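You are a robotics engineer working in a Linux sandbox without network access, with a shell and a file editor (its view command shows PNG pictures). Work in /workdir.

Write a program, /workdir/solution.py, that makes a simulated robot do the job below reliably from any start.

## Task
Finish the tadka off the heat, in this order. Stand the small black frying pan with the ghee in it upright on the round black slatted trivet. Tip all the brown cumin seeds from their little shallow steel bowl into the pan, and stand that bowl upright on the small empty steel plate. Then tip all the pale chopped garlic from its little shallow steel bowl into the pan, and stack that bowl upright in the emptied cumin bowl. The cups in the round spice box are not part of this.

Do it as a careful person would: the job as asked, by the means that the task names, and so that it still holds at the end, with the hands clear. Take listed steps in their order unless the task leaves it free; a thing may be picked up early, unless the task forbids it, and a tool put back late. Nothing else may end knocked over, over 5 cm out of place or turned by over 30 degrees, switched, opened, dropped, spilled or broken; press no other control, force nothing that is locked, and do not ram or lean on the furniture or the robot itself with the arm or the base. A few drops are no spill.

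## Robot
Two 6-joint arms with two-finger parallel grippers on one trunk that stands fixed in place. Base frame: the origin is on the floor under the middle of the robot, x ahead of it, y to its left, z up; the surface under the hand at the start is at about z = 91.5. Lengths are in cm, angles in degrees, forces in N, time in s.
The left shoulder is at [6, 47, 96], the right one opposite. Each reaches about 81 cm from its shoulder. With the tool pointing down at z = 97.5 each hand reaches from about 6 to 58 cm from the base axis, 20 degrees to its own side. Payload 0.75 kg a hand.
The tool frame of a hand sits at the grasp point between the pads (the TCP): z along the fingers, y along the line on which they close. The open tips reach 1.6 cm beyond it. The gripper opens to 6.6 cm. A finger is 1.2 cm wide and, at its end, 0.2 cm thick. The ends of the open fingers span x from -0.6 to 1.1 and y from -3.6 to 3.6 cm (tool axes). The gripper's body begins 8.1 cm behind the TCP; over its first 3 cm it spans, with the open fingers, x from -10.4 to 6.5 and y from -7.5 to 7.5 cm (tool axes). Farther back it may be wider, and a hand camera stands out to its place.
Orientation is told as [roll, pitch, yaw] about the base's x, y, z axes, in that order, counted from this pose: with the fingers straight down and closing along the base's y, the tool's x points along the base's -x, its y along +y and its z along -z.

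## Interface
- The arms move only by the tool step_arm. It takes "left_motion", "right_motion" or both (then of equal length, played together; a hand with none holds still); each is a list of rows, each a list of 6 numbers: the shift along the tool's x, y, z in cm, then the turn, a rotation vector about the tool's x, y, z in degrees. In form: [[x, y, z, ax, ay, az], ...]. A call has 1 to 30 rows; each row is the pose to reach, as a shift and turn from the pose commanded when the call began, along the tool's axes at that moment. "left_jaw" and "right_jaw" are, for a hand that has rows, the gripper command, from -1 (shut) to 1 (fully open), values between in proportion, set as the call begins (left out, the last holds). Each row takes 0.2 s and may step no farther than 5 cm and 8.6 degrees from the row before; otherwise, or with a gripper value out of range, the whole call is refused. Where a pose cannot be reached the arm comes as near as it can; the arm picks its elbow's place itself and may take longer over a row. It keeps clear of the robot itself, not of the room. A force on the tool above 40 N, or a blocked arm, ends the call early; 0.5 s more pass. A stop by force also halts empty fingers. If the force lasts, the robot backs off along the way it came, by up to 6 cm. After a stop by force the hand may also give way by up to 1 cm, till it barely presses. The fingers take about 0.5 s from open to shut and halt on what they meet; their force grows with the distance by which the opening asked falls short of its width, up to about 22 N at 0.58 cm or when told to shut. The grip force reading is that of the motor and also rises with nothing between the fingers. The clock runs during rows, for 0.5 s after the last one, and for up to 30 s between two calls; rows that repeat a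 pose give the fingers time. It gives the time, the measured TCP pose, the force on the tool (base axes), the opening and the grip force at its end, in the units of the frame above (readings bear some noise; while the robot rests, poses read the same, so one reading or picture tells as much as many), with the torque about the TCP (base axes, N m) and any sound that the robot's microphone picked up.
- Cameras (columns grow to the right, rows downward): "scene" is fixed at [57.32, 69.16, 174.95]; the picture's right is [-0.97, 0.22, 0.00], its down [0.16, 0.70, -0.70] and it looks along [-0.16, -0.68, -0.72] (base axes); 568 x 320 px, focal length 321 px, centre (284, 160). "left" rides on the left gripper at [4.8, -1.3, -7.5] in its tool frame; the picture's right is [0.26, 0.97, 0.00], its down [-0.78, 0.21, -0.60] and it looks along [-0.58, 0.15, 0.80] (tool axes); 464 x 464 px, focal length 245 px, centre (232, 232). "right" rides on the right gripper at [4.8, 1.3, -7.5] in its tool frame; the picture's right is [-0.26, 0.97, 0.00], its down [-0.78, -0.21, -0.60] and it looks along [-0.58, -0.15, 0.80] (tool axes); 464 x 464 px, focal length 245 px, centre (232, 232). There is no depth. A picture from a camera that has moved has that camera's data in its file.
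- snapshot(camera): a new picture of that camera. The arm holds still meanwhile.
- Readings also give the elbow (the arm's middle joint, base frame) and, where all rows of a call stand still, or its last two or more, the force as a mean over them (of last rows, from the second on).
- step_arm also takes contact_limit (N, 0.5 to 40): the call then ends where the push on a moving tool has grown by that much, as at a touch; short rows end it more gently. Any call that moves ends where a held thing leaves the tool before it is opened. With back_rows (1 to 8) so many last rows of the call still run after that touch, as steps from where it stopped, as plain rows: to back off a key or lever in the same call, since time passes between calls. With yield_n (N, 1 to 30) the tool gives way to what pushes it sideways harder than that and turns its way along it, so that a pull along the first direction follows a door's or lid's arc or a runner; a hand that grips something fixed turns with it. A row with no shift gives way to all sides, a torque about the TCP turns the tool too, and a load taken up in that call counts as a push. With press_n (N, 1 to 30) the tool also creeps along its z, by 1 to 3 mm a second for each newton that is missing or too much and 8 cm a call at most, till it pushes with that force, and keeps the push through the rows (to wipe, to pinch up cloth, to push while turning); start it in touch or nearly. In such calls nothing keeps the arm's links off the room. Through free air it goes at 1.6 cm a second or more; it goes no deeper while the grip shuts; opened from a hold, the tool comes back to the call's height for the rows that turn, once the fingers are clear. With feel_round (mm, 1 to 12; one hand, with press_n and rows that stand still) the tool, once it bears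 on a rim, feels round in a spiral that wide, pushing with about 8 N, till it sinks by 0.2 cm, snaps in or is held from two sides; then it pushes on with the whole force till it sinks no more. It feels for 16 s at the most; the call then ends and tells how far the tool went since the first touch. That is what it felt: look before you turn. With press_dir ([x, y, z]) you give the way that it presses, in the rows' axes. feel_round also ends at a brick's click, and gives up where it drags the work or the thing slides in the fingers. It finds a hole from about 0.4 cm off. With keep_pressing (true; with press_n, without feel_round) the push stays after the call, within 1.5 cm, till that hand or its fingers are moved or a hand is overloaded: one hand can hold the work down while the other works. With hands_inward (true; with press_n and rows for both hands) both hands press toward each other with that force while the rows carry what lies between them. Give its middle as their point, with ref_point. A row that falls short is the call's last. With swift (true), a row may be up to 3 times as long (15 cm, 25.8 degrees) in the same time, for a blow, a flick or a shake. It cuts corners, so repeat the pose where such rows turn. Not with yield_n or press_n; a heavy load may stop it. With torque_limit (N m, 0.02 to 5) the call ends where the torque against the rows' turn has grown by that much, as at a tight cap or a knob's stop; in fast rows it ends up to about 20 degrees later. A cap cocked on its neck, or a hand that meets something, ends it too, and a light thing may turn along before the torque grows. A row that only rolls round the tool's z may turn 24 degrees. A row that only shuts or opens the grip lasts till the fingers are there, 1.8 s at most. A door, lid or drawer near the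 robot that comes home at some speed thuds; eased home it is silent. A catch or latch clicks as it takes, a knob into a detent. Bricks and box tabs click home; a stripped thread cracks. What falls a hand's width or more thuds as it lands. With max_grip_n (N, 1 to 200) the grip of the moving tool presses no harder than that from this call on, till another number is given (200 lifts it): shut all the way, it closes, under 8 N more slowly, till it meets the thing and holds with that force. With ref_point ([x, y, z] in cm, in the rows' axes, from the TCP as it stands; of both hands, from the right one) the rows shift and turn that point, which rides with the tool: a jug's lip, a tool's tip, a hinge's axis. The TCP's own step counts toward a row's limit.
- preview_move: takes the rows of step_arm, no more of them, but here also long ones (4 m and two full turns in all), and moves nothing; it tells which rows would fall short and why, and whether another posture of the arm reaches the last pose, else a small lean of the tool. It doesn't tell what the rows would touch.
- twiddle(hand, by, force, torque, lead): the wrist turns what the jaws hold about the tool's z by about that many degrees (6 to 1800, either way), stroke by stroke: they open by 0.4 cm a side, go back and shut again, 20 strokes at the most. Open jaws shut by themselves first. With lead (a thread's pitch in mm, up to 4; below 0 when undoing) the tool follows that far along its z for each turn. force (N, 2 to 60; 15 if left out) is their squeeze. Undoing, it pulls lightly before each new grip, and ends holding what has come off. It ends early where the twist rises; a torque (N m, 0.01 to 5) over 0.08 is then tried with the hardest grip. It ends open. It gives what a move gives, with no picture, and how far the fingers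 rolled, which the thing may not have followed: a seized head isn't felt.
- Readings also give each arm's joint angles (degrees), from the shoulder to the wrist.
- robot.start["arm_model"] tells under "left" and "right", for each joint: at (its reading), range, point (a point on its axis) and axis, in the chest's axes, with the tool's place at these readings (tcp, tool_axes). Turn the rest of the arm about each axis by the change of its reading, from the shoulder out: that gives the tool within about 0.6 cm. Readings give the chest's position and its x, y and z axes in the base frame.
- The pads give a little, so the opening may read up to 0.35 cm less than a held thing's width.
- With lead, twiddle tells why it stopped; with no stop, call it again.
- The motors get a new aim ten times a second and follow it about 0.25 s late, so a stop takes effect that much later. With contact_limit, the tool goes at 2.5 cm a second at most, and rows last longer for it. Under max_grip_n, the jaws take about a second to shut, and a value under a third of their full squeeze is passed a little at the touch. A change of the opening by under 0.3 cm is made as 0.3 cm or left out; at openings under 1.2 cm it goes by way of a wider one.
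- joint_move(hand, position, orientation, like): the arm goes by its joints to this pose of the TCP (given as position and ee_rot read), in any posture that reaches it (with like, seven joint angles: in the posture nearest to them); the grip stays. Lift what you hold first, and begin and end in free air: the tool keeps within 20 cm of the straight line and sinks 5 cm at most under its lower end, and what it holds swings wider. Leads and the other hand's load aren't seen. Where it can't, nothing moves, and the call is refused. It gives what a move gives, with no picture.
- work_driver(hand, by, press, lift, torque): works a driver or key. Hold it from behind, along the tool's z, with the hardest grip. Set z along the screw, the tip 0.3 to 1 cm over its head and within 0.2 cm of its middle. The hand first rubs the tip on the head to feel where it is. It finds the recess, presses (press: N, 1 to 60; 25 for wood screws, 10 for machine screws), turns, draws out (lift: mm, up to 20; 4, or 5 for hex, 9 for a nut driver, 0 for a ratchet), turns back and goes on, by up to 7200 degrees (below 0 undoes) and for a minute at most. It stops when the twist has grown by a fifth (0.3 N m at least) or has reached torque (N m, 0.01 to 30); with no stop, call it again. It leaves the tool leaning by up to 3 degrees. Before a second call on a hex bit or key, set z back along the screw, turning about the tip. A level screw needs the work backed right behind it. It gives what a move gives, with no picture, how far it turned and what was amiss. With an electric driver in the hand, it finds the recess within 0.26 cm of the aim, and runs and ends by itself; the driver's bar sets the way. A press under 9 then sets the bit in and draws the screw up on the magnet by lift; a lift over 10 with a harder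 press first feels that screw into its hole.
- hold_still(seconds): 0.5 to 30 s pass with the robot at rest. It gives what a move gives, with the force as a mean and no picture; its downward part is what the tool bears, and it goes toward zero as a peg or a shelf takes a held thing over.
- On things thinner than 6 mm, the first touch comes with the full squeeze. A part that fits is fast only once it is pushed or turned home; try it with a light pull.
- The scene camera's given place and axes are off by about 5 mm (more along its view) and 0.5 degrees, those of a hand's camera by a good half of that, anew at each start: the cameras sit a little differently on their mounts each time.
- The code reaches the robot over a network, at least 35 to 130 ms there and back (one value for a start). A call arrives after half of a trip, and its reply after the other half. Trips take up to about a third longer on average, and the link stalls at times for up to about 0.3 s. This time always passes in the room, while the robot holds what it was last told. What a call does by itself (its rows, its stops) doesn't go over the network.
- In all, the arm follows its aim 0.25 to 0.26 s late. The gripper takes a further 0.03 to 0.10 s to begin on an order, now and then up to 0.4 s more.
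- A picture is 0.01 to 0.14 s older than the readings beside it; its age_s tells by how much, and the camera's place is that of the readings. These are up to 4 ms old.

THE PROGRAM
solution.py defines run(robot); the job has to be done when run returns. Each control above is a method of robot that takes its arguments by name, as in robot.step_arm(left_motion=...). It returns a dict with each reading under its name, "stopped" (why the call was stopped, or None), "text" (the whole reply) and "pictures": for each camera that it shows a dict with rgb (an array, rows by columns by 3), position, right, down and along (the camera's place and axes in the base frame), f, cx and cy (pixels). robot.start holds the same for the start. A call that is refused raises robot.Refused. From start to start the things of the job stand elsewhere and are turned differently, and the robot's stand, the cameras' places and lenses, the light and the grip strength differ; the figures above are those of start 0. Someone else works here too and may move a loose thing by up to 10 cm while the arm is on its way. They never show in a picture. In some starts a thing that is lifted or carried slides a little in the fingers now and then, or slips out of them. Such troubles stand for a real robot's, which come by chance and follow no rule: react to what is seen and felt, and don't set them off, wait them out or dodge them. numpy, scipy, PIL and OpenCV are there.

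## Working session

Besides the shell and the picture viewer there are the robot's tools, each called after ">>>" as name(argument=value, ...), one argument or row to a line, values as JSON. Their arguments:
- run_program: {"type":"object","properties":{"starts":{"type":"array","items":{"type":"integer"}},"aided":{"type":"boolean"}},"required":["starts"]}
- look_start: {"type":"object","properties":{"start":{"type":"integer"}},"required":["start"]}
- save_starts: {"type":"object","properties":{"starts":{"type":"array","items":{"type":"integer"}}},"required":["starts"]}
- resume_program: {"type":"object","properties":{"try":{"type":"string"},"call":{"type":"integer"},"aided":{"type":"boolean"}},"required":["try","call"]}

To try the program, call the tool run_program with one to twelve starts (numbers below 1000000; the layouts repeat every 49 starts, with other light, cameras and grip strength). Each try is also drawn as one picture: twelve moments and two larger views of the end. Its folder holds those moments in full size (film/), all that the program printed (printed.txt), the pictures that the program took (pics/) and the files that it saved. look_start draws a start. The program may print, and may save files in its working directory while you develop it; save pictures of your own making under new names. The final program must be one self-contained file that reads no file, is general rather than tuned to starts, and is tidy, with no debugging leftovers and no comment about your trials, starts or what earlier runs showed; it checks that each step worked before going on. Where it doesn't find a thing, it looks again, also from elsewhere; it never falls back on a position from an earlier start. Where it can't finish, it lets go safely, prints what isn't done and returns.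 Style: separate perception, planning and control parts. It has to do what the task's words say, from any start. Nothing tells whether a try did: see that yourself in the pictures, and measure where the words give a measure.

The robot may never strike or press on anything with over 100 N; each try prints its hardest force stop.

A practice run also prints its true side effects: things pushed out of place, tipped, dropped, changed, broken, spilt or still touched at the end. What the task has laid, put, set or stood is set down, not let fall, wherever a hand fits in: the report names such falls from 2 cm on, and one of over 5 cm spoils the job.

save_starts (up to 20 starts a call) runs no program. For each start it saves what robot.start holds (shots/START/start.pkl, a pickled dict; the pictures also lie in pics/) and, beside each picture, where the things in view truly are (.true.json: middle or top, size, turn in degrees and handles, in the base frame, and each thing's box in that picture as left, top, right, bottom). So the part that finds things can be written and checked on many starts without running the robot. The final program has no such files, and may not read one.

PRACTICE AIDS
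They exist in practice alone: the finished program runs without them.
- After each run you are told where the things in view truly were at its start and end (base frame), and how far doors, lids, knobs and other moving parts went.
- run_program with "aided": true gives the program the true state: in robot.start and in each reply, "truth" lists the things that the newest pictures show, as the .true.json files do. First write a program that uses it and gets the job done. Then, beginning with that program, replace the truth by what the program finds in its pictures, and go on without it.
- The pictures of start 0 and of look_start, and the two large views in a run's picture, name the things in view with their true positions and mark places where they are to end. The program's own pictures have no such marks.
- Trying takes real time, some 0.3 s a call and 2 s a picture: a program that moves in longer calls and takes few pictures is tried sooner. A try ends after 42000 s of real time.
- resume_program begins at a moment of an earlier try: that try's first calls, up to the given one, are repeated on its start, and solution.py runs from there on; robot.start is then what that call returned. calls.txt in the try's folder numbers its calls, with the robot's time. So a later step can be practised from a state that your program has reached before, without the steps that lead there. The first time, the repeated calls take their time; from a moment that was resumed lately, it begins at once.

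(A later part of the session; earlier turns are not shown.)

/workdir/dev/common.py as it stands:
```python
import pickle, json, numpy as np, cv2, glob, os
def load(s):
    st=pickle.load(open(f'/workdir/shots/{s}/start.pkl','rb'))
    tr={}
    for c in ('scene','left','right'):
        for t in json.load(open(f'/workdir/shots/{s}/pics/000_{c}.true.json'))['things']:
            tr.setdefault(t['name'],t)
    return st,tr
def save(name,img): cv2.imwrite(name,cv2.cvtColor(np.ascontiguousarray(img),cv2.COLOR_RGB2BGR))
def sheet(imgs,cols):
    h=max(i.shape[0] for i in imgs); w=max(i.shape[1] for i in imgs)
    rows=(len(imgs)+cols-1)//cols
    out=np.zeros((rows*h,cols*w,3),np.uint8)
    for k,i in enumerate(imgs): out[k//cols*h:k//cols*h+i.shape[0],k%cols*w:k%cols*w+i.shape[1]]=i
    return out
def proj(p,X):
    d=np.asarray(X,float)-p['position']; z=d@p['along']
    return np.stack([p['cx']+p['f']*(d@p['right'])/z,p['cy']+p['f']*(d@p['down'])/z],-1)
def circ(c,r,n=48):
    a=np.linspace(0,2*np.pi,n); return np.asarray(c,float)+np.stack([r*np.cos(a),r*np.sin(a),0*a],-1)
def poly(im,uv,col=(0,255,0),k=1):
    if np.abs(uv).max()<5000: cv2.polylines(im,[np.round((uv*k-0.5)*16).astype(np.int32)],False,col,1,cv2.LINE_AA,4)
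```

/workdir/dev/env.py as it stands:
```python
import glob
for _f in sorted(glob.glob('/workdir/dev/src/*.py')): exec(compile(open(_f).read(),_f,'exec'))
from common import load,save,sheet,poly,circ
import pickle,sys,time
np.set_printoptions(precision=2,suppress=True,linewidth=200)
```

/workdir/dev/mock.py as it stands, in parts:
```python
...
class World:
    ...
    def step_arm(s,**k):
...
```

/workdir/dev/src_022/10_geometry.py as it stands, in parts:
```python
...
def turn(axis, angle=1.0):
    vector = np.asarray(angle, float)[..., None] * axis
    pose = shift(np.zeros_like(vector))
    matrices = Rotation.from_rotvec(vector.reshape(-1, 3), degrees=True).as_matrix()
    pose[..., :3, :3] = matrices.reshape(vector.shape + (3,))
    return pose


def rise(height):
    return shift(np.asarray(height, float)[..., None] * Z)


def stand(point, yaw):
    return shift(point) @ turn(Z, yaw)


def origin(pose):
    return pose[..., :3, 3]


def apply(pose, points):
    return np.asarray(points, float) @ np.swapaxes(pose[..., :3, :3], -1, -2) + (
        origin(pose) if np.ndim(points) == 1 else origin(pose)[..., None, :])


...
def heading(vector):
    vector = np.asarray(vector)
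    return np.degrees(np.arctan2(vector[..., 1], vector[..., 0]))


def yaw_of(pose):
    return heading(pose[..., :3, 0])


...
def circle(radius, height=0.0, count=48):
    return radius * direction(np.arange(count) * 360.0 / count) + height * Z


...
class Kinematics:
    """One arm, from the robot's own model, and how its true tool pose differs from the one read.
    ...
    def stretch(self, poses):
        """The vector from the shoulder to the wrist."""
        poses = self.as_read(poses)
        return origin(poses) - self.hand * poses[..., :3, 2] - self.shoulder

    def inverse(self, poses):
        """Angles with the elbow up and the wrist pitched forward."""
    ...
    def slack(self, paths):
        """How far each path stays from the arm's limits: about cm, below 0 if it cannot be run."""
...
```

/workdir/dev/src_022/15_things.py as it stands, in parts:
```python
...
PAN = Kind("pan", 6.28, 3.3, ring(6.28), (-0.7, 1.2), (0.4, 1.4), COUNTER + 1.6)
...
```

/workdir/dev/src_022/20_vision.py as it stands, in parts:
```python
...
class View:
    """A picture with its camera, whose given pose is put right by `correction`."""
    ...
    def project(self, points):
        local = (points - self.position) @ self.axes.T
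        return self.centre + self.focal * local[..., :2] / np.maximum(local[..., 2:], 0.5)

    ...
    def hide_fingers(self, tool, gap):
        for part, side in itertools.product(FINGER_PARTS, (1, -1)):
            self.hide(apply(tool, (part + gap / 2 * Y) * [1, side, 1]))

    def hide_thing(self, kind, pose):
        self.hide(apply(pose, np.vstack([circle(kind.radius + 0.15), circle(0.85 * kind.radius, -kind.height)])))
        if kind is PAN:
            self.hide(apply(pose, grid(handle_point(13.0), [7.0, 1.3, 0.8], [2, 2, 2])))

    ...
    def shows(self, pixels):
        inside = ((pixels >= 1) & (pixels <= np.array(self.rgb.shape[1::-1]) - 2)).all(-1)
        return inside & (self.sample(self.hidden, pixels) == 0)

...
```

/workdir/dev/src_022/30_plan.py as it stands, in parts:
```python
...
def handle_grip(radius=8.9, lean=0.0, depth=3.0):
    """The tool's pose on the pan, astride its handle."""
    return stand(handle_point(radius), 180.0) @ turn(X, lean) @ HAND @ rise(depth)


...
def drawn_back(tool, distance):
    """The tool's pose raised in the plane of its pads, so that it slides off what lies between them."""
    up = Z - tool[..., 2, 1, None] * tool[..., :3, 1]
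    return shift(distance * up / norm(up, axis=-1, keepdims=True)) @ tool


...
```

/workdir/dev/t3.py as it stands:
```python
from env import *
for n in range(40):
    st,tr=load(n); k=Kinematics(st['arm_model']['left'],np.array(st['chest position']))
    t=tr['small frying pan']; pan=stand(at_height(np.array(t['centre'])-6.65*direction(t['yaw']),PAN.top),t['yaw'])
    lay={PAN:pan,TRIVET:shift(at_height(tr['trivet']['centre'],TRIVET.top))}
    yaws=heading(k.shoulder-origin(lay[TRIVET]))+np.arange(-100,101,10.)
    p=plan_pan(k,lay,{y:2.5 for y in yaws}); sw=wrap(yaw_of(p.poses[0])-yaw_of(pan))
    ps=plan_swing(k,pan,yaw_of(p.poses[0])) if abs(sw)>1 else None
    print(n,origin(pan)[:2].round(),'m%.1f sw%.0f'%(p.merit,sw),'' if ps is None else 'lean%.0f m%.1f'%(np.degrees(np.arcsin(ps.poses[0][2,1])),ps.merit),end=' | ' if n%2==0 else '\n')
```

```bash
cd /workdir; ls; ls tries 2>/dev/null | tail -30; cat dev/hook.py | head -80
```

```text
dev
pics
runs
shots
solution.py
start0


# ---- development hook ----
import pickle, time, traceback
LOG=[]; OUT=open('dev.txt','w'); DEPTH=[0]; TRUTH={}; NOW=[0]
np.set_printoptions(precision=2,suppress=True,linewidth=200)
def say(*a,**k): print(' '*DEPTH[0],*a,file=OUT,flush=True,**k)
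TN={'pan':'small frying pan','trivet':'trivet','plate':'chilli plate','cumin bowl':'cumin bowl','garlic bowl':'garlic bowl'}
def tplace(kind):
    t=TRUTH.get(TN.get(kind.name))
    if not t: return None
    c=np.array(t['centre'])
    if kind.name=='pan': c=c-6.65*direction(t['yaw']); c[2]+=.7
    else: c[2]+=kind.height/2
    return c
def short(a):
    if isinstance(a,Kind): return a.name
    if isinstance(a,Arm): return a.side
    if isinstance(a,tuple): return '('+','.join(map(short,a))+')'
    if isinstance(a,np.ndarray) and a.shape==(4,4): return '%s@%.0f'%(origin(a).round(1),yaw_of(a))
    return '' if callable(a) or isinstance(a,(View,dict)) else str(a)
def trace(cls,name,after=None):
    f=getattr(cls,name)
    def g(s,*a,**k):
        say('%.0f'%NOW[0],name,*map(short,a)); DEPTH[0]+=1
        try:
            r=f(s,*a,**k)
            if after: after(s,r,*a)
            return r
        except Setback as e: say('!!',e); raise
        except ValueError: say('!!',traceback.format_exc()); raise
        finally: DEPTH[0]-=1
    setattr(cls,name,g)
def tsay(k):
    t=TRUTH.get(TN.get(k.name)); return 'true %s yaw %s tilt %s'%(tplace(k),t['yaw'],t['tilt']) if t else ''
for n in('move_pan','tip','put','take','recover','press_level','clear_handle','swing','find_slipped_in'): trace(Cook,n)
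trace(Cook,'set_down',lambda s,r,*a:say('ends',*[k.name[0]+' '+tsay(k)[5:] for k in(PAN,CUMIN,GARLIC)]) if TRUTH else 0)
trace(Cook,'inspect',lambda s,r,arm,k,*a:say('=',short(s.layout[k]),'skew',rotation_vector(arm.kin.skew).round(1),'h %.2f'%arm.kin.height_error,'bias',s.scene_bias[:2]))
trace(Cook,'plan_relay',lambda s,r,*a:say(r[0],short(r[1]),short(r[2])))
_spot=Cook.spot
def spot(s,view,kind):
    r=_spot(s,view,kind); say('sight #%d'%view.no,kind.name,short(r),'moved %.1f'%apart(origin(r),origin(s.layout[kind])),'vis %.0f'%(100*view.shows(view.project(apply(r,kind.outline[:48,0]))).mean()),tsay(kind)); return r
Cook.spot=spot
trace(Cook,'aim_at',lambda s,r,k,_:say('=',short(s.layout[k]),r))
_fl=find_stacked
def find_stacked(vs,l):
    p=_fl(vs,l)
    for v in vs: LOG[v.no]['fits'].append(('garlic bowl',None if p is None else shift(apply(LOG[v.no]['correction'],LOG[v.no]['picture']['position'])-v.position)@p,(l,[0,0,0])))
    say('lean #%d'%v.no,None if p is None else '%.0f to %.0f off %s match %s'%(lean_of(p),heading(p[:3,2]),origin(p)-origin(l),[round(float(v.match(GARLIC.outline,p[None])[0]),2) for v in vs]),tsay(GARLIC)); return p
_he=hand_error
def hand_error(kin,s):
    c,d=_he(kin,s); say('hand_error',rotation_vector(c).round(1),'disagree %.2f'%d); return c,d
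_find=find
def find(view,kind,*a,**k):
    p=_find(view,kind,*a,**k); LOG[view.no]['fits'].append((kind.name,p,a[:2]))
    if p is None: say('none #%d'%view.no,kind.name,origin(a[0]),np.array(a[1])[-1])
    return p
_fig=find_in_grip
def find_in_grip(view,kind,tool,expected,*a):
    p=_fig(view,kind,tool,expected,*a); LOG[view.no]['fits'].append((kind.name,p,(tool,expected))); L=COOK[0].load
    if p is None: say('grip #%d none'%view.no)
    else:
        say('match %.2f'%view.match(kind.outline,p[None])[0],end='')
        d=(handle_grip() if kind is PAN else L.arm.bowl_grip)@inv(tool)@p
        say('grip #%d'%view.no,origin(d),rotation_vector(d).round(1),'gap',L.arm.gap,'at',origin(p),'tilt %.0f'%np.degrees(np.arccos(min(p[2,2],1))),tsay(L.kind))
    return p
_vi=View.__init__
def vi(s,picture,correction=np.eye(4)):
    _vi(s,picture,correction); s.no=len(LOG); LOG.append(dict(picture=picture,correction=correction,fits=[],hidden=s.hidden,truth=dict(TRUTH),t=NOW[0]))
View.__init__=vi
_av=Arm.view
def av(s):
    v=_av(s); LOG[v.no].update(tool=s.pose,gap=s.gap,side=s.side,hidden=v.hidden.copy()); return v
Arm.view=av
_follow=Arm.follow
def follow(s,path,**k):
    r=_follow(s,path); e=origin(s.pose)-origin(path[-1]); sl=s.kin.slack(path)
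    if norm(e)>1.4 or sl<0: say('.',s.side[0],origin(path[-1]).round(1),'err',e,'slack %.1f'%sl,k or '',r)
    return r
Arm.follow=follow
```

```bash
cd /workdir; ls runs | tail -15; ls runs/*022*24* 2>/dev/null; sed -n 80,140p dev/hook.py
```

```text
021_start39
021_start5
021_start8
022_start11
022_start14
022_start15
022_start17
022_start18
022_start21
022_start22
022_start24
022_start29
022_start33
022_start6
022_start9
calls.txt
dev.txt
film
film.png
log.pkl
pics
printed.txt
solution.py
Arm.follow=follow
_jaws=Arm.jaws
def jaws(s,g):
    L=COOK[0].load; b=tsay(L.kind) if L else ''; _jaws(s,g)
    if g==0: say('shut gap',s.gap)
    elif L: say('release',b)
Arm.jaws=jaws
_lower=Arm.lower
def lower(s,goal,b):
    _lower(s,goal,b); say('lowered to',origin(s.pose)-origin(goal))
Arm.lower=lower
_hf=holds_food
def holds_food(v,b):
    r=_hf(v,b); say('food #%d'%v.no,r); return r
COOK=[]; _ci=Cook.__init__
def ci(s,r): COOK.append(s); _ci(s,r)
Cook.__init__=ci
class Spy:
    def __init__(s,r): s.r=r; s.start=r.start; s.Refused=r.Refused; s.note(r.start)
    def note(s,o):
        TRUTH.update({t['name']:t for t in o.get('truth',[])}); NOW[0]=o.get('time_s',NOW[0])
        x=[l for l in o['text'].split('\n') if not l.startswith(('left_','right_','chest','time','picture','Pic','stops so far')) and 'allow a turn' not in l] if 'time_s' in o and o is not s.start else []
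        if x or o.get('stopped'): say('>>',o.get('stopped'),[l[:200] for l in x if not o.get('stopped') or o['stopped'] not in l])
        return o
    def __getattr__(s,n): return lambda *a,**k: s.note(getattr(s.r,n)(*a,**k))
_run=run
def run(robot):
    try: _run(Spy(robot))
    except Exception: say(traceback.format_exc()); print(traceback.format_exc()[-400:])
    for a in COOK[0].arms: say(a.side,'mount',origin(a.mount))
    pickle.dump(LOG,open('log.pkl','wb'))
```

```bash
cd /workdir/dev; python t3.py
```

```text
0 [68. 13.] m2.5 sw24 lean-25 m2.5 | 1 [63. 13.] m1.0 sw0 
2 [68. 13.] m2.5 sw24 lean-25 m2.5 | 3 [63.  8.] m2.5 sw12 lean-15 m2.5
4 [68. 13.] m2.5 sw24 lean-25 m2.5 | 5 [63.  8.] m2.5 sw12 lean-15 m2.5
6 [63.  8.] m2.5 sw12 lean-15 m2.5 | 7 [68. 18.] m2.5 sw20 lean-20 m2.5
8 [68. 13.] m2.5 sw24 lean-25 m2.5 | 9 [63. 18.] m2.0 sw0 
10 [73. 18.] m2.5 sw40 lean-40 m2.5 | 11 [63.  8.] m2.5 sw12 lean-15 m2.5
12 [68. 13.] m2.5 sw24 lean-25 m2.5 | 13 [68. 13.] m2.5 sw24 lean-25 m2.5
14 [63. 18.] m2.0 sw0  | 15 [63. 13.] m0.9 sw0 
16 [63. 18.] m2.0 sw0  | 17 [68. 13.] m2.5 sw24 lean-25 m2.5
18 [63. 18.] m2.0 sw0  | 19 [73. 18.] m2.5 sw40 lean-40 m2.5
20 [63. 28.] m2.5 sw0  | 21 [63.  8.] m2.5 sw12 lean-15 m2.5
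22 [68. 13.] m2.5 sw24 lean-25 m2.5 | 23 [63. 18.] m2.0 sw0 
24 [73. 18.] m2.5 sw40 lean-40 m2.5 | 25 [63. 18.] m2.0 sw0 
26 [68. 13.] m2.5 sw24 lean-25 m2.5 | 27 [68. 13.] m2.5 sw24 lean-25 m2.5
28 [68. 13.] m2.5 sw24 lean-25 m2.5 | 29 [73. 18.] m2.5 sw40 lean-40 m2.5
30 [63.  8.] m2.5 sw12 lean-15 m2.5 | 31 [68. 13.] m2.5 sw24 lean-25 m2.5
32 [68. 13.] m2.5 sw24 lean-25 m2.5 | 33 [73. 18.] m2.5 sw40 lean-40 m2.5
34 [63. 13.] m2.5 sw8 lean-10 m2.5 | 35 [68. 13.] m2.5 sw24 lean-25 m2.5
36 [68. 13.] m2.5 sw24 lean-25 m2.5 | 37 [63. 18.] m2.0 sw0 
38 [63.  8.] m2.5 sw12 lean-15 m2.5 | 39 [63. 28.] m2.5 sw0 
```

```bash
cd /workdir; grep -n "" runs/022_start24/dev.txt | sed -n 1,60p | cut -c1-220
```

```text
1: 0 move_pan
2:  0 inspect left trivet  (17.0,12.0,7.0)
3:   sight #3 trivet [44.2  9.4 92. ]@0 moved 1.2 vis 85 true [43.6  8.4 93.3] yaw -100.0 tilt 0
4:   sight #4 trivet [43.8  9.1 93.2]@0 moved 0.6 vis 83 true [43.6  8.4 93.3] yaw -100.0 tilt 0
5:   sight #5 trivet [43.5  8.8 93.4]@0 moved 0.4 vis 81 true [43.6  8.4 93.3] yaw -100.0 tilt 0
6:   hand_error [-2.8  1.9 -3.6] disagree 0.03
7:   = [43.1  8.4 93.3]@0 skew [-2.8  1.9 -3.6] h -1.08 bias [ 1.19 -0.04]
8:  13 inspect left pan  (14.0,9.5,5.0)
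9:   sight #6 pan [71.7 16.8 95.5]@90 moved 1.7 vis 100 true [72.9  17.69 96.4 ] yaw 96.0 tilt 0
10:   sight #7 pan [71.8 16.7 96.4]@90 moved 0.2 vis 94 true [72.9  17.69 96.4 ] yaw 96.0 tilt 0
11:   sight #8 pan [72.5 16.6 96.2]@90 moved 0.6 vis 65 true [72.9  17.69 96.4 ] yaw 96.0 tilt 0
12:   hand_error [5.1 1.7 1.2] disagree 0.22
13:   sight #9 pan [71.8 16.7 96.4]@90 moved 0.7 vis 100 true [72.9  17.69 96.4 ] yaw 96.0 tilt 0
14:   sight #10 pan [71.9 16.2 96.3]@89 moved 0.5 vis 100 true [72.9  17.69 96.4 ] yaw 96.0 tilt 0
15:   sight #11 pan [72.5 16.5 96.6]@90 moved 0.7 vis 65 true [72.9  17.69 96.4 ] yaw 96.0 tilt 0
16:   hand_error [5.3 0.9 2.6] disagree 0.27
17:   sight #12 pan [71.7 16.8 96.4]@90 moved 0.9 vis 100 true [72.9  17.69 96.4 ] yaw 96.0 tilt 0
18:   sight #13 pan [72.  16.6 96.5]@90 moved 0.3 vis 94 true [72.9  17.69 96.4 ] yaw 96.0 tilt 0
19:   sight #14 pan [72.5 16.5 96.3]@90 moved 0.6 vis 65 true [72.9  17.69 96.4 ] yaw 96.0 tilt 0
20:   hand_error [5.5 2.1 3.1] disagree 0.11
21:   = [72.7 16.3 96.4]@90 skew [ 2.7  3.9 -0.7] h -1.51 bias [1.46 0.37]
22:  34 swing left 145.79166666666666
23:  54 inspect left pan  (14.0,9.5,5.0)
24:   . l [ 63.2  21.9 108.8] err [ 0.2  -0.13  0.47] slack -0.1  None
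25:   . l [ 63.2  21.9 108.8] err [ 0.22 -0.01 -0.81] slack -0.1  None
26:   . l [ 63.2  21.9 108.8] err [-0.03  0.12  0.16] slack -0.1  None
27:   sight #15 pan [74.4 19.  98.3]@155 moved 2.4 vis 77 true [73.26 18.07 96.4 ] yaw 150.0 tilt 0
28:   . l [ 65.1  23.2 104.2] err [-0.15 -0.13  0.79] slack -0.7  None
29:   . l [ 65.1  23.2 104.2] err [-0.    0.01 -0.82] slack -0.7  None
30:   . l [ 65.1  23.2 104.2] err [-0.13 -0.08  0.73] slack -0.7  None
31:   sight #16 pan [74.4 18.8 95.6]@155 moved 0.2 vis 85 true [73.26 18.07 96.4 ] yaw 150.0 tilt 0
32:   . l [66.9 22.4 99.7] err [-0.18  0.19 -0.1 ] slack -0.6  None
33:   sight #17 pan [73.7 18.2 95.3]@152 moved 0.9 vis 69 true [73.26 18.07 96.4 ] yaw 150.0 tilt 0
34:   hand_error [-8.9 -4.8  1. ] disagree 0.07
35:   = [72.6 17.2 95.9]@152 skew [-6.2 -0.9  0.4] h -0.62 bias [1.46 0.37]
36:  64 swing left 156.16666666666666
37:   >> None ['left hand out of reach, approached as far as the arm can: row 3 (row 3: joint 6 at its end (1 is at the shoulder); short by 0.8 cm and 5.0 degrees)']
38:   . l [63.9 20.3 99. ] err [2.29 1.81 0.53] slack -5.0  None
39:   >> None ['left hand out of reach, approached as far as the arm can: row 1 (row 1: joint 6 at its end (1 is at the shoulder); short by 0.5 cm and 3.0 degrees)']
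40:   . l [63.9 20.3 99. ] err [2.2  1.83 0.7 ] slack -5.0  None
41:   >> None ['left hand out of reach, approached as far as the arm can: row 1 (row 1: joint 6 at its end (1 is at the shoulder); short by 0.6 cm and 4.0 degrees)']
42:   . l [63.9 20.3 99. ] err [2.07 1.98 0.75] slack -5.0  None
43:   >> None ['left hand out of reach, approached as far as the arm can: row 1 (row 1: joint 6 at its end (1 is at the shoulder); short by 0.6 cm and 3.0 degrees)']
44:   . l [64.7 21.8 95.4] err [1.18 0.52 4.45] slack -5.0  None
45:   >> None ['left hand out of reach, approached as far as the arm can: row 2 (row 2: joint 6 at its end (1 is at the shoulder); short by 0.9 cm and 4.0 degrees)']
46:   . l [64.7 21.8 95.4] err [2.44 1.33 4.93] slack -5.0  None
47:   >> None ['left hand out of reach, approached as far as the arm can: row 6 (row 6: the arm is stretched; short by 0.8 cm and 0.0 degrees)']
48:   . l [ 66.8  22.5 106.2] err [ 5.11  1.95 -3.11] slack -1.1  None
49:   !! a finger has come down on the pan's handle
50:  !! a finger has come down on the pan's handle
51: 74 recover
52: 74 move_pan
53:  74 inspect left trivet  (17.0,12.0,7.0)
54:   >> None ['left hand out of reach, approached as far as the arm can: row 2 (row 2: the arm is stretched; short by 1.9 cm and 1.0 degrees)']
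55:   . l [ 41.8  12.3 111.4] err [30.24 12.19 -8.11] slack -0.8  None
56:   >> None ['left hand out of reach, approached as far as the arm can: row 12 (row 12: the arm is stretched; short by 0.8 cm and 1.0 degrees)']
57:   . l [ 41.8  12.3 111.4] err [26.94 22.28  2.01] slack -0.0  None
58:   . l [ 41.8  12.3 111.4] err [ 1.65 42.5  14.57] slack -0.0  None
59:   >> None ['left hand out of reach, approached as far as the arm can: row 25 (row 25: joint 2 at its end (1 is at the shoulder); short by 1.3 cm and 1.0 degrees)']
60:   . l [ 41.8  12.3 111.4] err [-19.79  55.35 -37.07] slack 6.1  None
```

```bash
cd /workdir; for s in 29 33; do echo == $s; grep -n "" runs/022_start$s/dev.txt | awk '/set_down/{exit} {print}' | grep -v "sight #" | cut -c1-200 | head -40; done; grep -h "out of reach" runs/02*/dev.txt runs/01[5-9]*/dev.txt | cut -c1-260 | sort | uniq -c | sort -rn | head
```

```text
== 29
1: 0 move_pan
2:  0 inspect left trivet  (17.0,12.0,7.0)
6:   hand_error [-1.2  1.4 -2.3] disagree 0.04
7:   = [42.   3.  93.3]@0 skew [-1.2  1.4 -2.3] h -0.54 bias [-0.24 -0.53]
8:  13 inspect left pan  (14.0,9.5,5.0)
12:   hand_error [2.2 0.8 1.9] disagree 0.09
13:   = [72.6 17.2 96.4]@89 skew [ 1.1  2.1 -0.4] h -0.59 bias [-0.31  0.21]
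14:  22 swing left 140.66666666666666
15:  39 inspect left pan  (14.0,9.5,5.0)
19:   hand_error [-1.5 -1.6 -1.9] disagree 0.03
20:   = [73.1 18.3 96. ]@145 skew [-0.4  0.5 -2.2] h -0.28 bias [-0.31  0.21]
21:  shut gap 1.78
22:  match 1.75  grip #12 [-0.26 -0.07 -1.21] [ -0.5 -10.   -0. ] gap 1.78 at [73.35 18.28 98.82] tilt 10 true [ 73.48  18.48 100.3 ] yaw 147.0 tilt 9
23:  68 aim_at trivet [[2.0, 2.0, 1.3], [12.0, 12.0, 1.3]]
24:   match 1.68   grip #13 [-0.26  0.06 -1.18] [-0.7 -9.7 -0. ] gap 1.78 at [ 41.79   2.95 100.77] tilt 1 true [ 42.13   3.1  100.9 ] yaw 121.0 tilt 1
25:   = [42.   2.9 93.3]@0 True
== 33
1: 0 move_pan
2:  0 inspect left trivet  (17.0,12.0,7.0)
6:   hand_error [-0.8 -4.  -0.5] disagree 0.07
7:   = [48.8 11.8 93.3]@0 skew [-0.8 -4.  -0.5] h -0.01 bias [-0.44 -2.78]
8:  12 inspect left pan  (14.0,9.5,5.0)
12:   hand_error [-5.5  3.4 -5.6] disagree 0.60
16:   hand_error [-9.6  5.  -1.4] disagree 0.44
20:   hand_error [-8.9  6.2 -0.7] disagree 0.39
24:   hand_error [-13.4   4.1   1.9] disagree 0.51
28:   hand_error [-5.3  6.4 -4.2] disagree 0.32
29:   = [72.5 17.9 96.4]@95 skew [-5.9  2.4 -5. ] h 0.60 bias [-0.15 -2.75]
30:  46 swing left 130.95833333333331
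31:  63 inspect left pan  (14.0,9.5,5.0)
35:   hand_error [ 3.8 -4.4  2. ] disagree 0.03
36:   = [73.7 18.  96.2]@133 skew [-2.3 -2.1 -2.8] h 0.80 bias [-0.15 -2.75]
37:  shut gap 1.82
38:  match 1.67  grip #24 [ 0.05 -0.21 -0.39] [-0.5 -1.5 -0. ] gap 1.84 at [73.78 18.25 99.6 ] tilt 2 true [ 73.55  18.46 100.1 ] yaw 132.0 tilt 2
39:  >> stopped in row 1 (left hand): the force on the tool passed its limit at 40 N (the readings are from after the stop); the commanded pose is now the measured one []
40:  >> stopped in row 1 (left hand): the force on the tool passed its limit at 40 N (the readings are from after the stop); the commanded pose is now the measured one []
41:  91 aim_at trivet [[2.0, 2.0, 1.3], [12.0, 12.0, 1.3]]
42:   match 1.64   grip #25 [ 0.04 -0.2  -0.55] [-0.3 -2.  -0. ] gap 1.82 at [ 48.6   11.62 100.51] tilt 1 true [ 48.6   11.99 100.9 ] yaw 127.0 tilt 1
43:   = [48.1 11.2 93.3]@0 True
      1    >> None ['left hand out of reach, approached as far as the arm can: row 6 (row 6: the arm is stretched; short by 0.8 cm and 0.0 degrees)']
      1    >> None ['left hand out of reach, approached as far as the arm can: row 3 (row 3: joint 6 at its end (1 is at the shoulder); short by 0.8 cm and 5.0 degrees)']
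      1    >> None ['left hand out of reach, approached as far as the arm can: row 25 (row 25: joint 2 at its end (1 is at the shoulder); short by 1.3 cm and 1.0 degrees)']
      1    >> None ['left hand out of reach, approached as far as the arm can: row 2 (row 2: the arm is stretched; short by 1.9 cm and 1.0 degrees)']
      1    >> None ['left hand out of reach, approached as far as the arm can: row 2 (row 2: joint 6 at its end (1 is at the shoulder); short by 0.9 cm and 4.0 degrees)']
      1    >> None ['left hand out of reach, approached as far as the arm can: row 12 (row 12: the arm is stretched; short by 0.8 cm and 1.0 degrees)']
      1    >> None ['left hand out of reach, approached as far as the arm can: row 1 (row 1: joint 6 at its end (1 is at the shoulder); short by 0.6 cm and 4.0 degrees)']
      1    >> None ['left hand out of reach, approached as far as the arm can: row 1 (row 1: joint 6 at its end (1 is at the shoulder); short by 0.6 cm and 3.0 degrees)']
      1    >> None ['left hand out of reach, approached as far as the arm can: row 1 (row 1: joint 6 at its end (1 is at the shoulder); short by 0.5 cm and 3.0 degrees)']
```

```bash
cd /workdir/dev; cat > t4.py <<'E'
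from env import *
st,tr=load(24); k=Kinematics(st['arm_model']['left'],np.array(st['chest position']))
print(k.low.round(),k.high.round(),k.span,k.hand,k.shoulder)
for P in ([73.2,18.1],[68,13]):
  print(P,'toward',heading(k.shoulder-np.array([*P,0])))
  for sk in ([0,0,0],[-6,-1,0],[3,4,-1],[0,0,5],[0,0,-5],[0,5,0],[0,-5,0]):
    k.skew=turn(np.array(sk,float))
    out=[]
    for yaw in range(110,190,5):
        pan=stand([*P,PAN.top],yaw); g=np.array([drawn_back(pan@handle_grip(),4.),pan@handle_grip(),rise(4)@pan@handle_grip()])
        out.append('%d:%.1f'%(yaw,k.slack(g)))
    print(sk,' '.join(out))
k.skew=np.eye(4)
for yaw in range(120,170,5):
    pan=stand([73.2,18.1,PAN.top],yaw); g=pan@handle_grip(); print(yaw,k.inverse(g).round(),'%.1f'%(k.span-norm(k.stretch(g))))
E
python t4.py
```

```text
[-175.    9.   -9. -175. -105. -175.] [175. 183. 167. 175. 126. 175.] 60.57842574978006 19.970433145027172 [ 6.01 47.   95.99]
[73.2, 18.1] toward 156.72632215694463
[0, 0, 0] 110:-4.5 115:-3.2 120:-1.9 125:-0.7 130:0.3 135:1.2 140:1.9 145:2.5 150:0.6 155:-1.5 160:-0.9 165:1.2 170:2.3 175:1.7 180:0.9 185:0.0
[-6, -1, 0] 110:-2.6 115:-1.3 120:-0.2 125:0.9 130:1.7 135:2.4 140:2.9 145:1.0 150:-1.3 155:-1.2 160:0.9 165:2.6 170:2.0 175:1.1 180:0.2 185:-1.0
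[3, 4, -1] 110:-6.2 115:-4.8 120:-3.6 125:-2.4 130:-1.4 135:-0.5 140:0.3 145:0.9 150:1.2 155:-0.6 160:-2.0 165:-0.1 170:1.3 175:0.8 180:0.2 185:-0.5
[0, 0, 5] 110:-4.5 115:-3.2 120:-1.9 125:-0.7 130:0.3 135:1.2 140:1.9 145:1.3 150:-0.7 155:-1.8 160:0.4 165:2.4 170:2.3 175:1.7 180:0.9 185:0.0
[0, 0, -5] 110:-4.5 115:-3.2 120:-1.9 125:-0.7 130:0.3 135:1.2 140:1.9 145:2.5 150:1.8 155:-0.3 160:-2.1 165:-0.1 170:1.9 175:1.7 180:0.9 185:0.0
[0, 5, 0] 110:-5.5 115:-4.3 120:-3.1 125:-2.1 130:-1.1 135:-0.3 140:0.3 145:0.8 150:0.2 155:-1.6 160:-1.1 165:0.7 170:0.7 175:0.1 180:-0.6 185:-1.4
[0, -5, 0] 110:-3.6 115:-2.1 120:-0.7 125:0.6 130:1.7 135:2.7 140:3.5 145:3.3 150:1.1 155:-1.4 160:-0.6 165:1.8 170:3.9 175:3.2 180:2.4 185:1.4
[68, 13] toward 151.25630811213313
[0, 0, 0] 110:-0.8 115:0.5 120:1.7 125:2.7 130:3.5 135:4.3 140:2.7 145:0.6 150:-1.7 155:-0.6 160:1.6 165:3.7 170:3.9 175:3.1 180:2.2 185:1.1
[-6, -1, 0] 110:1.0 115:2.2 120:3.2 125:4.1 130:4.8 135:3.2 140:0.9 145:-1.6 150:-0.7 155:1.5 160:3.5 165:4.2 170:3.3 175:2.3 180:1.2 185:-0.1
[3, 4, -1] 110:-2.5 115:-1.2 120:-0.1 125:0.9 130:1.8 135:2.6 140:3.1 145:1.3 150:-0.7 155:-1.9 160:0.2 165:2.1 170:3.1 175:2.4 180:1.6 185:0.7
[0, 0, 5] 110:-0.8 115:0.5 120:1.7 125:2.7 130:3.5 135:3.4 140:1.5 145:-0.7 150:-1.6 155:0.7 160:2.9 165:4.5 170:3.9 175:3.1 180:2.2 185:1.1
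[0, 0, -5] 110:-0.8 115:0.5 120:1.7 125:2.7 130:3.5 135:4.3 140:4.0 145:1.8 150:-0.4 155:-1.8 160:0.4 165:2.4 170:3.9 175:3.1 180:2.2 185:1.1
[0, 5, 0] 110:-1.9 115:-0.7 120:0.3 125:1.2 130:2.0 135:2.6 140:2.1 145:0.2 150:-1.7 155:-0.8 160:1.1 165:2.9 170:2.4 175:1.6 180:0.8 185:-0.2
[0, -5, 0] 110:0.3 115:1.7 120:3.0 125:4.1 130:5.0 135:5.8 140:3.6 145:1.1 150:-1.6 155:-0.3 160:2.3 165:4.7 170:5.5 175:4.6 180:3.6 185:2.4
120 [ -12.   18.    6.  -26.   78. -132.] 0.1
125 [ -13.   27.   23.  -25.   68. -134.] 1.3
130 [ -14.   31.   32.  -22.   62. -138.] 2.3
135 [ -16.   34.   37.  -20.   57. -144.] 3.2
140 [ -17.   37.   42.  -16.   53. -151.] 3.9
145 [ -19.   38.   44.  -12.   50. -159.] 4.5
150 [ -21.   39.   46.   -7.   48. -168.] 4.9
155 [ -23.   40.   47.   -2.   48. -177.] 5.0
160 [-24.  39.  47.   3.  48. 174.] 5.0
165 [-26.  39.  46.   9.  49. 165.] 4.8
```

```bash
cd /workdir; grep -h ">>" runs/021*/dev.txt runs/022*/dev.txt | grep -v "out of reach\|limit at 40" | cut -c1-250 | sort | uniq -c | sort -rn | head -5
cat > solution.py <<'E'
import numpy as np
def run(robot):
    def say(tag, r):
        print(tag, r["stopped"], r["left_position"], r["left_ee_rot"], r["left_joint angles"][-1], [l for l in r["text"].split("\n") if "reach" in l or "command" in l])
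    say("start", {**robot.start, "stopped": None})
    say("roll", robot.step_arm(left_motion=[[0, 0, 0, 0, 0, 23 * i] for i in range(1, 8)]))
    say("roll more", robot.step_arm(left_motion=[[0, 0, 0, 0, 0, a] for a in (6, 12, 32, 40, 50)]))
    say("still", robot.step_arm(left_motion=[[0] * 6] * 2))
    say("back 100", robot.step_arm(left_motion=[[0, 0, 0, 0, 0, -20 * i] for i in range(1, 6)]))
    say("up", robot.step_arm(left_motion=[[0, 0, -4.8 * i, 0, 0, 0] for i in range(1, 16)]))
    say("still", robot.step_arm(left_motion=[[0] * 6] * 2))
    say("down 12", robot.step_arm(left_motion=[[0, 0, 4 * i, 0, 0, 0] for i in range(1, 4)]))
E
```

```text
      1  >> stopped in row 22 (left hand): the force on the tool passed its limit at 41 N (the readings are from after the stop); the commanded pose is now the measured one []
      1   >> stopped in row 5 (left hand): the held thing left the tool; the commanded pose is now the measured one []
```

>>> run_program(
  starts=[24],
  aided=true,
)

```text
start 24: the program ran to its end; ended at 9 s after 7 calls; force stops 0; side effects: none; picture: runs/023_start24/film.png
truly, at the start (base frame, cm): small frying pan middle [72.2, 24.3, 95.7], turned 96.0 degrees; trivet middle [43.6, 8.4, 92.4], turned -100.0 degrees; cumin bowl middle [48.9, -25.4, 92.6], turned 17.0 degrees; chilli plate middle [48.0, -11.0, 92.3], turned -90.0 degrees; garlic bowl middle [52.8, 24.2, 92.6], turned -25.0 degrees; front left knob middle [63.1, 47.2, 93.2], turned to 0.0 degrees (shut 0.0, open 180.0); back left knob middle [63.1, 40.7, 93.2], turned to 0.0 degrees (shut 0.0, open 180.0); back right knob middle [63.1, 34.2, 93.2], turned to 0.0 degrees (shut 0.0, open 180.0); garam masala cup middle [66.8, -50.1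, 93.7], turned -90.0 degrees; front right knob middle [63.1, 27.7, 93.2], turned to 0.0 degrees (shut 0.0, open 180.0)
truly, at the end (base frame, cm): small frying pan middle [72.2, 24.3, 95.7], turned 96.0 degrees; trivet middle [43.6, 8.4, 92.4], turned -100.0 degrees; cumin bowl middle [48.9, -25.4, 92.6], turned 17.0 degrees; chilli plate middle [48.0, -11.0, 92.3], turned -90.0 degrees; garlic bowl middle [52.8, 24.2, 92.6], turned -25.0 degrees; front left knob middle [63.1, 47.2, 93.2], turned to 0.0 degrees (shut 0.0, open 180.0); back left knob middle [63.1, 40.7, 93.2], turned to 0.0 degrees (shut 0.0, open 180.0); back right knob middle [63.1, 34.2, 93.2], turned to 0.0 degrees (shut 0.0, open 180.0); front right knob middle [63.1, 27.7, 93.2], turned to 0.0 degrees (shut 0.0, open 180.0); garam masala cup middle [66.8, -50.1, 93.7], turned -90.0 degrees
truly, parts that move: front left knob turns from 0 (shut) to 180 (open) degrees: 0 at the start, 0 to 0 on the way, 0 at the end; back left knob turns from 0 (shut) to 180 (open) degrees: 0 at the start, 0 to 0 on the way, 0 at the end; back right knob turns from 0 (shut) to 180 (open) degrees: 0 at the start, 0 to 0 on the way, 0 at the end; front right knob turns from 0 (shut) to 180 (open) degrees: 0 at the start, 0 to 0 on the way, 0 at the end
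start None [30.02, 47.02, 115.84] [-0.1, 0.4, 0.0] -0.2 []
roll None [30.01, 47.02, 115.85] [-0.1, -0.4, -160.2] -160.4 []
roll more None [30.01, 47.02, 115.85] [0.0, -0.4, -175.1] -175.3 ['left hand out of reach, approached as far as the arm can: row 3 (row 3: joint 6 at its end (1 is at the shoulder); short by 0.1 cm and 18.0 degrees)']
still None [30.01, 47.02, 115.85] [0.0, -0.4, -175.1] -175.3 []
back 100 None [30.01, 46.99, 115.84] [-0.4, 0.0, -76.0] -76.1 []
up None [30.01, 46.93, 123.91] [-0.1, -0.1, -75.4] -75.3 ['left hand out of reach, approached as far as the arm can: row 2 (row 2: joint 5 at its end (1 is at the shoulder); short by 1.3 cm and 0.0 degrees)']
still None [30.04, 46.94, 123.99] [0.0, -0.1, -75.4] -75.3 []
down 12 None [30.39, 46.6, 112.25] [-1.1, 0.2, -75.4] -74.6 []
```

```bash
cd /workdir/dev; cat env.py | head -20; python -c "import numpy; print(numpy.__version__)"; cat > t5.py <<'E'
from env import *
import pickle
L=pickle.load(open('../runs/022_start11/log.pkl','rb'))
i=[j for j,e in enumerate(L) if any(f[0]=='trivet' for f in e['fits']) and any(f[0]=='pan' and len(f[2])==2 and np.shape(f[2][1])==(4,4) for f in e['fits'])][0]
e=L[i]; v=View(e['picture'],e['correction']); v.hide_fingers(e['tool'],e['gap'])
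pan=[f[1] for f in e['fits'] if f[0]=='pan'][0]; v.hide_thing(PAN,pan); print(i,origin(pan),apply(inv(pan),v.position))
fr=stand(origin(pan),yaw_of(pan))
for h in (4,7,10):
  print('h',h)
  for dx in (-12,-9,-6,-3,0,3,6):
    print('%3d'%dx,' '.join('%3.0f'%(100*v.shows(v.project(apply(fr,circle(9,-3.3-h)-[dx,dy,0]))).mean()) for dy in (-12,-9,-6,-3,0,3,6,9,12)))
E
python t5.py
```

```text
import glob
for _f in sorted(glob.glob('/workdir/dev/src/*.py')): exec(compile(open(_f).read(),_f,'exec'))
from common import load,save,sheet,poly,circ
import pickle,sys,time
np.set_printoptions(precision=2,suppress=True,linewidth=200)
2.3.5
13 [ 38.69  -1.03 100.36] [10.2  -1.3   6.71]
h 4
-12  42  31  21  21  21  17  17  21  19
 -9  38  31  17  17  19  21  17  17  21
 -6  15  23  19  17  21  10   8   0   6
 -3  15  25  23  21  23  10   0   0   4
  0  15  27  23  23  23  17   0   0   6
  3  31  33  25  23  23  21   8  17  12
  6  33  44  27   8   0  19  19  12  10
h 7
-12  42  27  12   0  12  25  29  25  19
 -9  29  21  15  15  10  17  19  27  19
 -6  27  21  15  19  19  17  12  12  21
 -3  27  21  19  19  19  17  10   6   4
  0  27  21  19  21  23  19   8   0   4
  3  31  23  19  21  21  23  15   6  12
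  6  44  33  19   6  15  27  29  19  17
h 10
-12  10   0   0   0   0   8  19  23  19
 -9  23  15  10   4  10  15  27  23  21
 -6  23  17  17  15  12  15  19  17  27
 -3  21  17  17  19  12  17  19  12  15
  0  23  19  17  19  15  17  25  10   4
  3  25  21  21  19  15  21  25   6  10
  6  38  27  17  12  17  23  31  29  21
```

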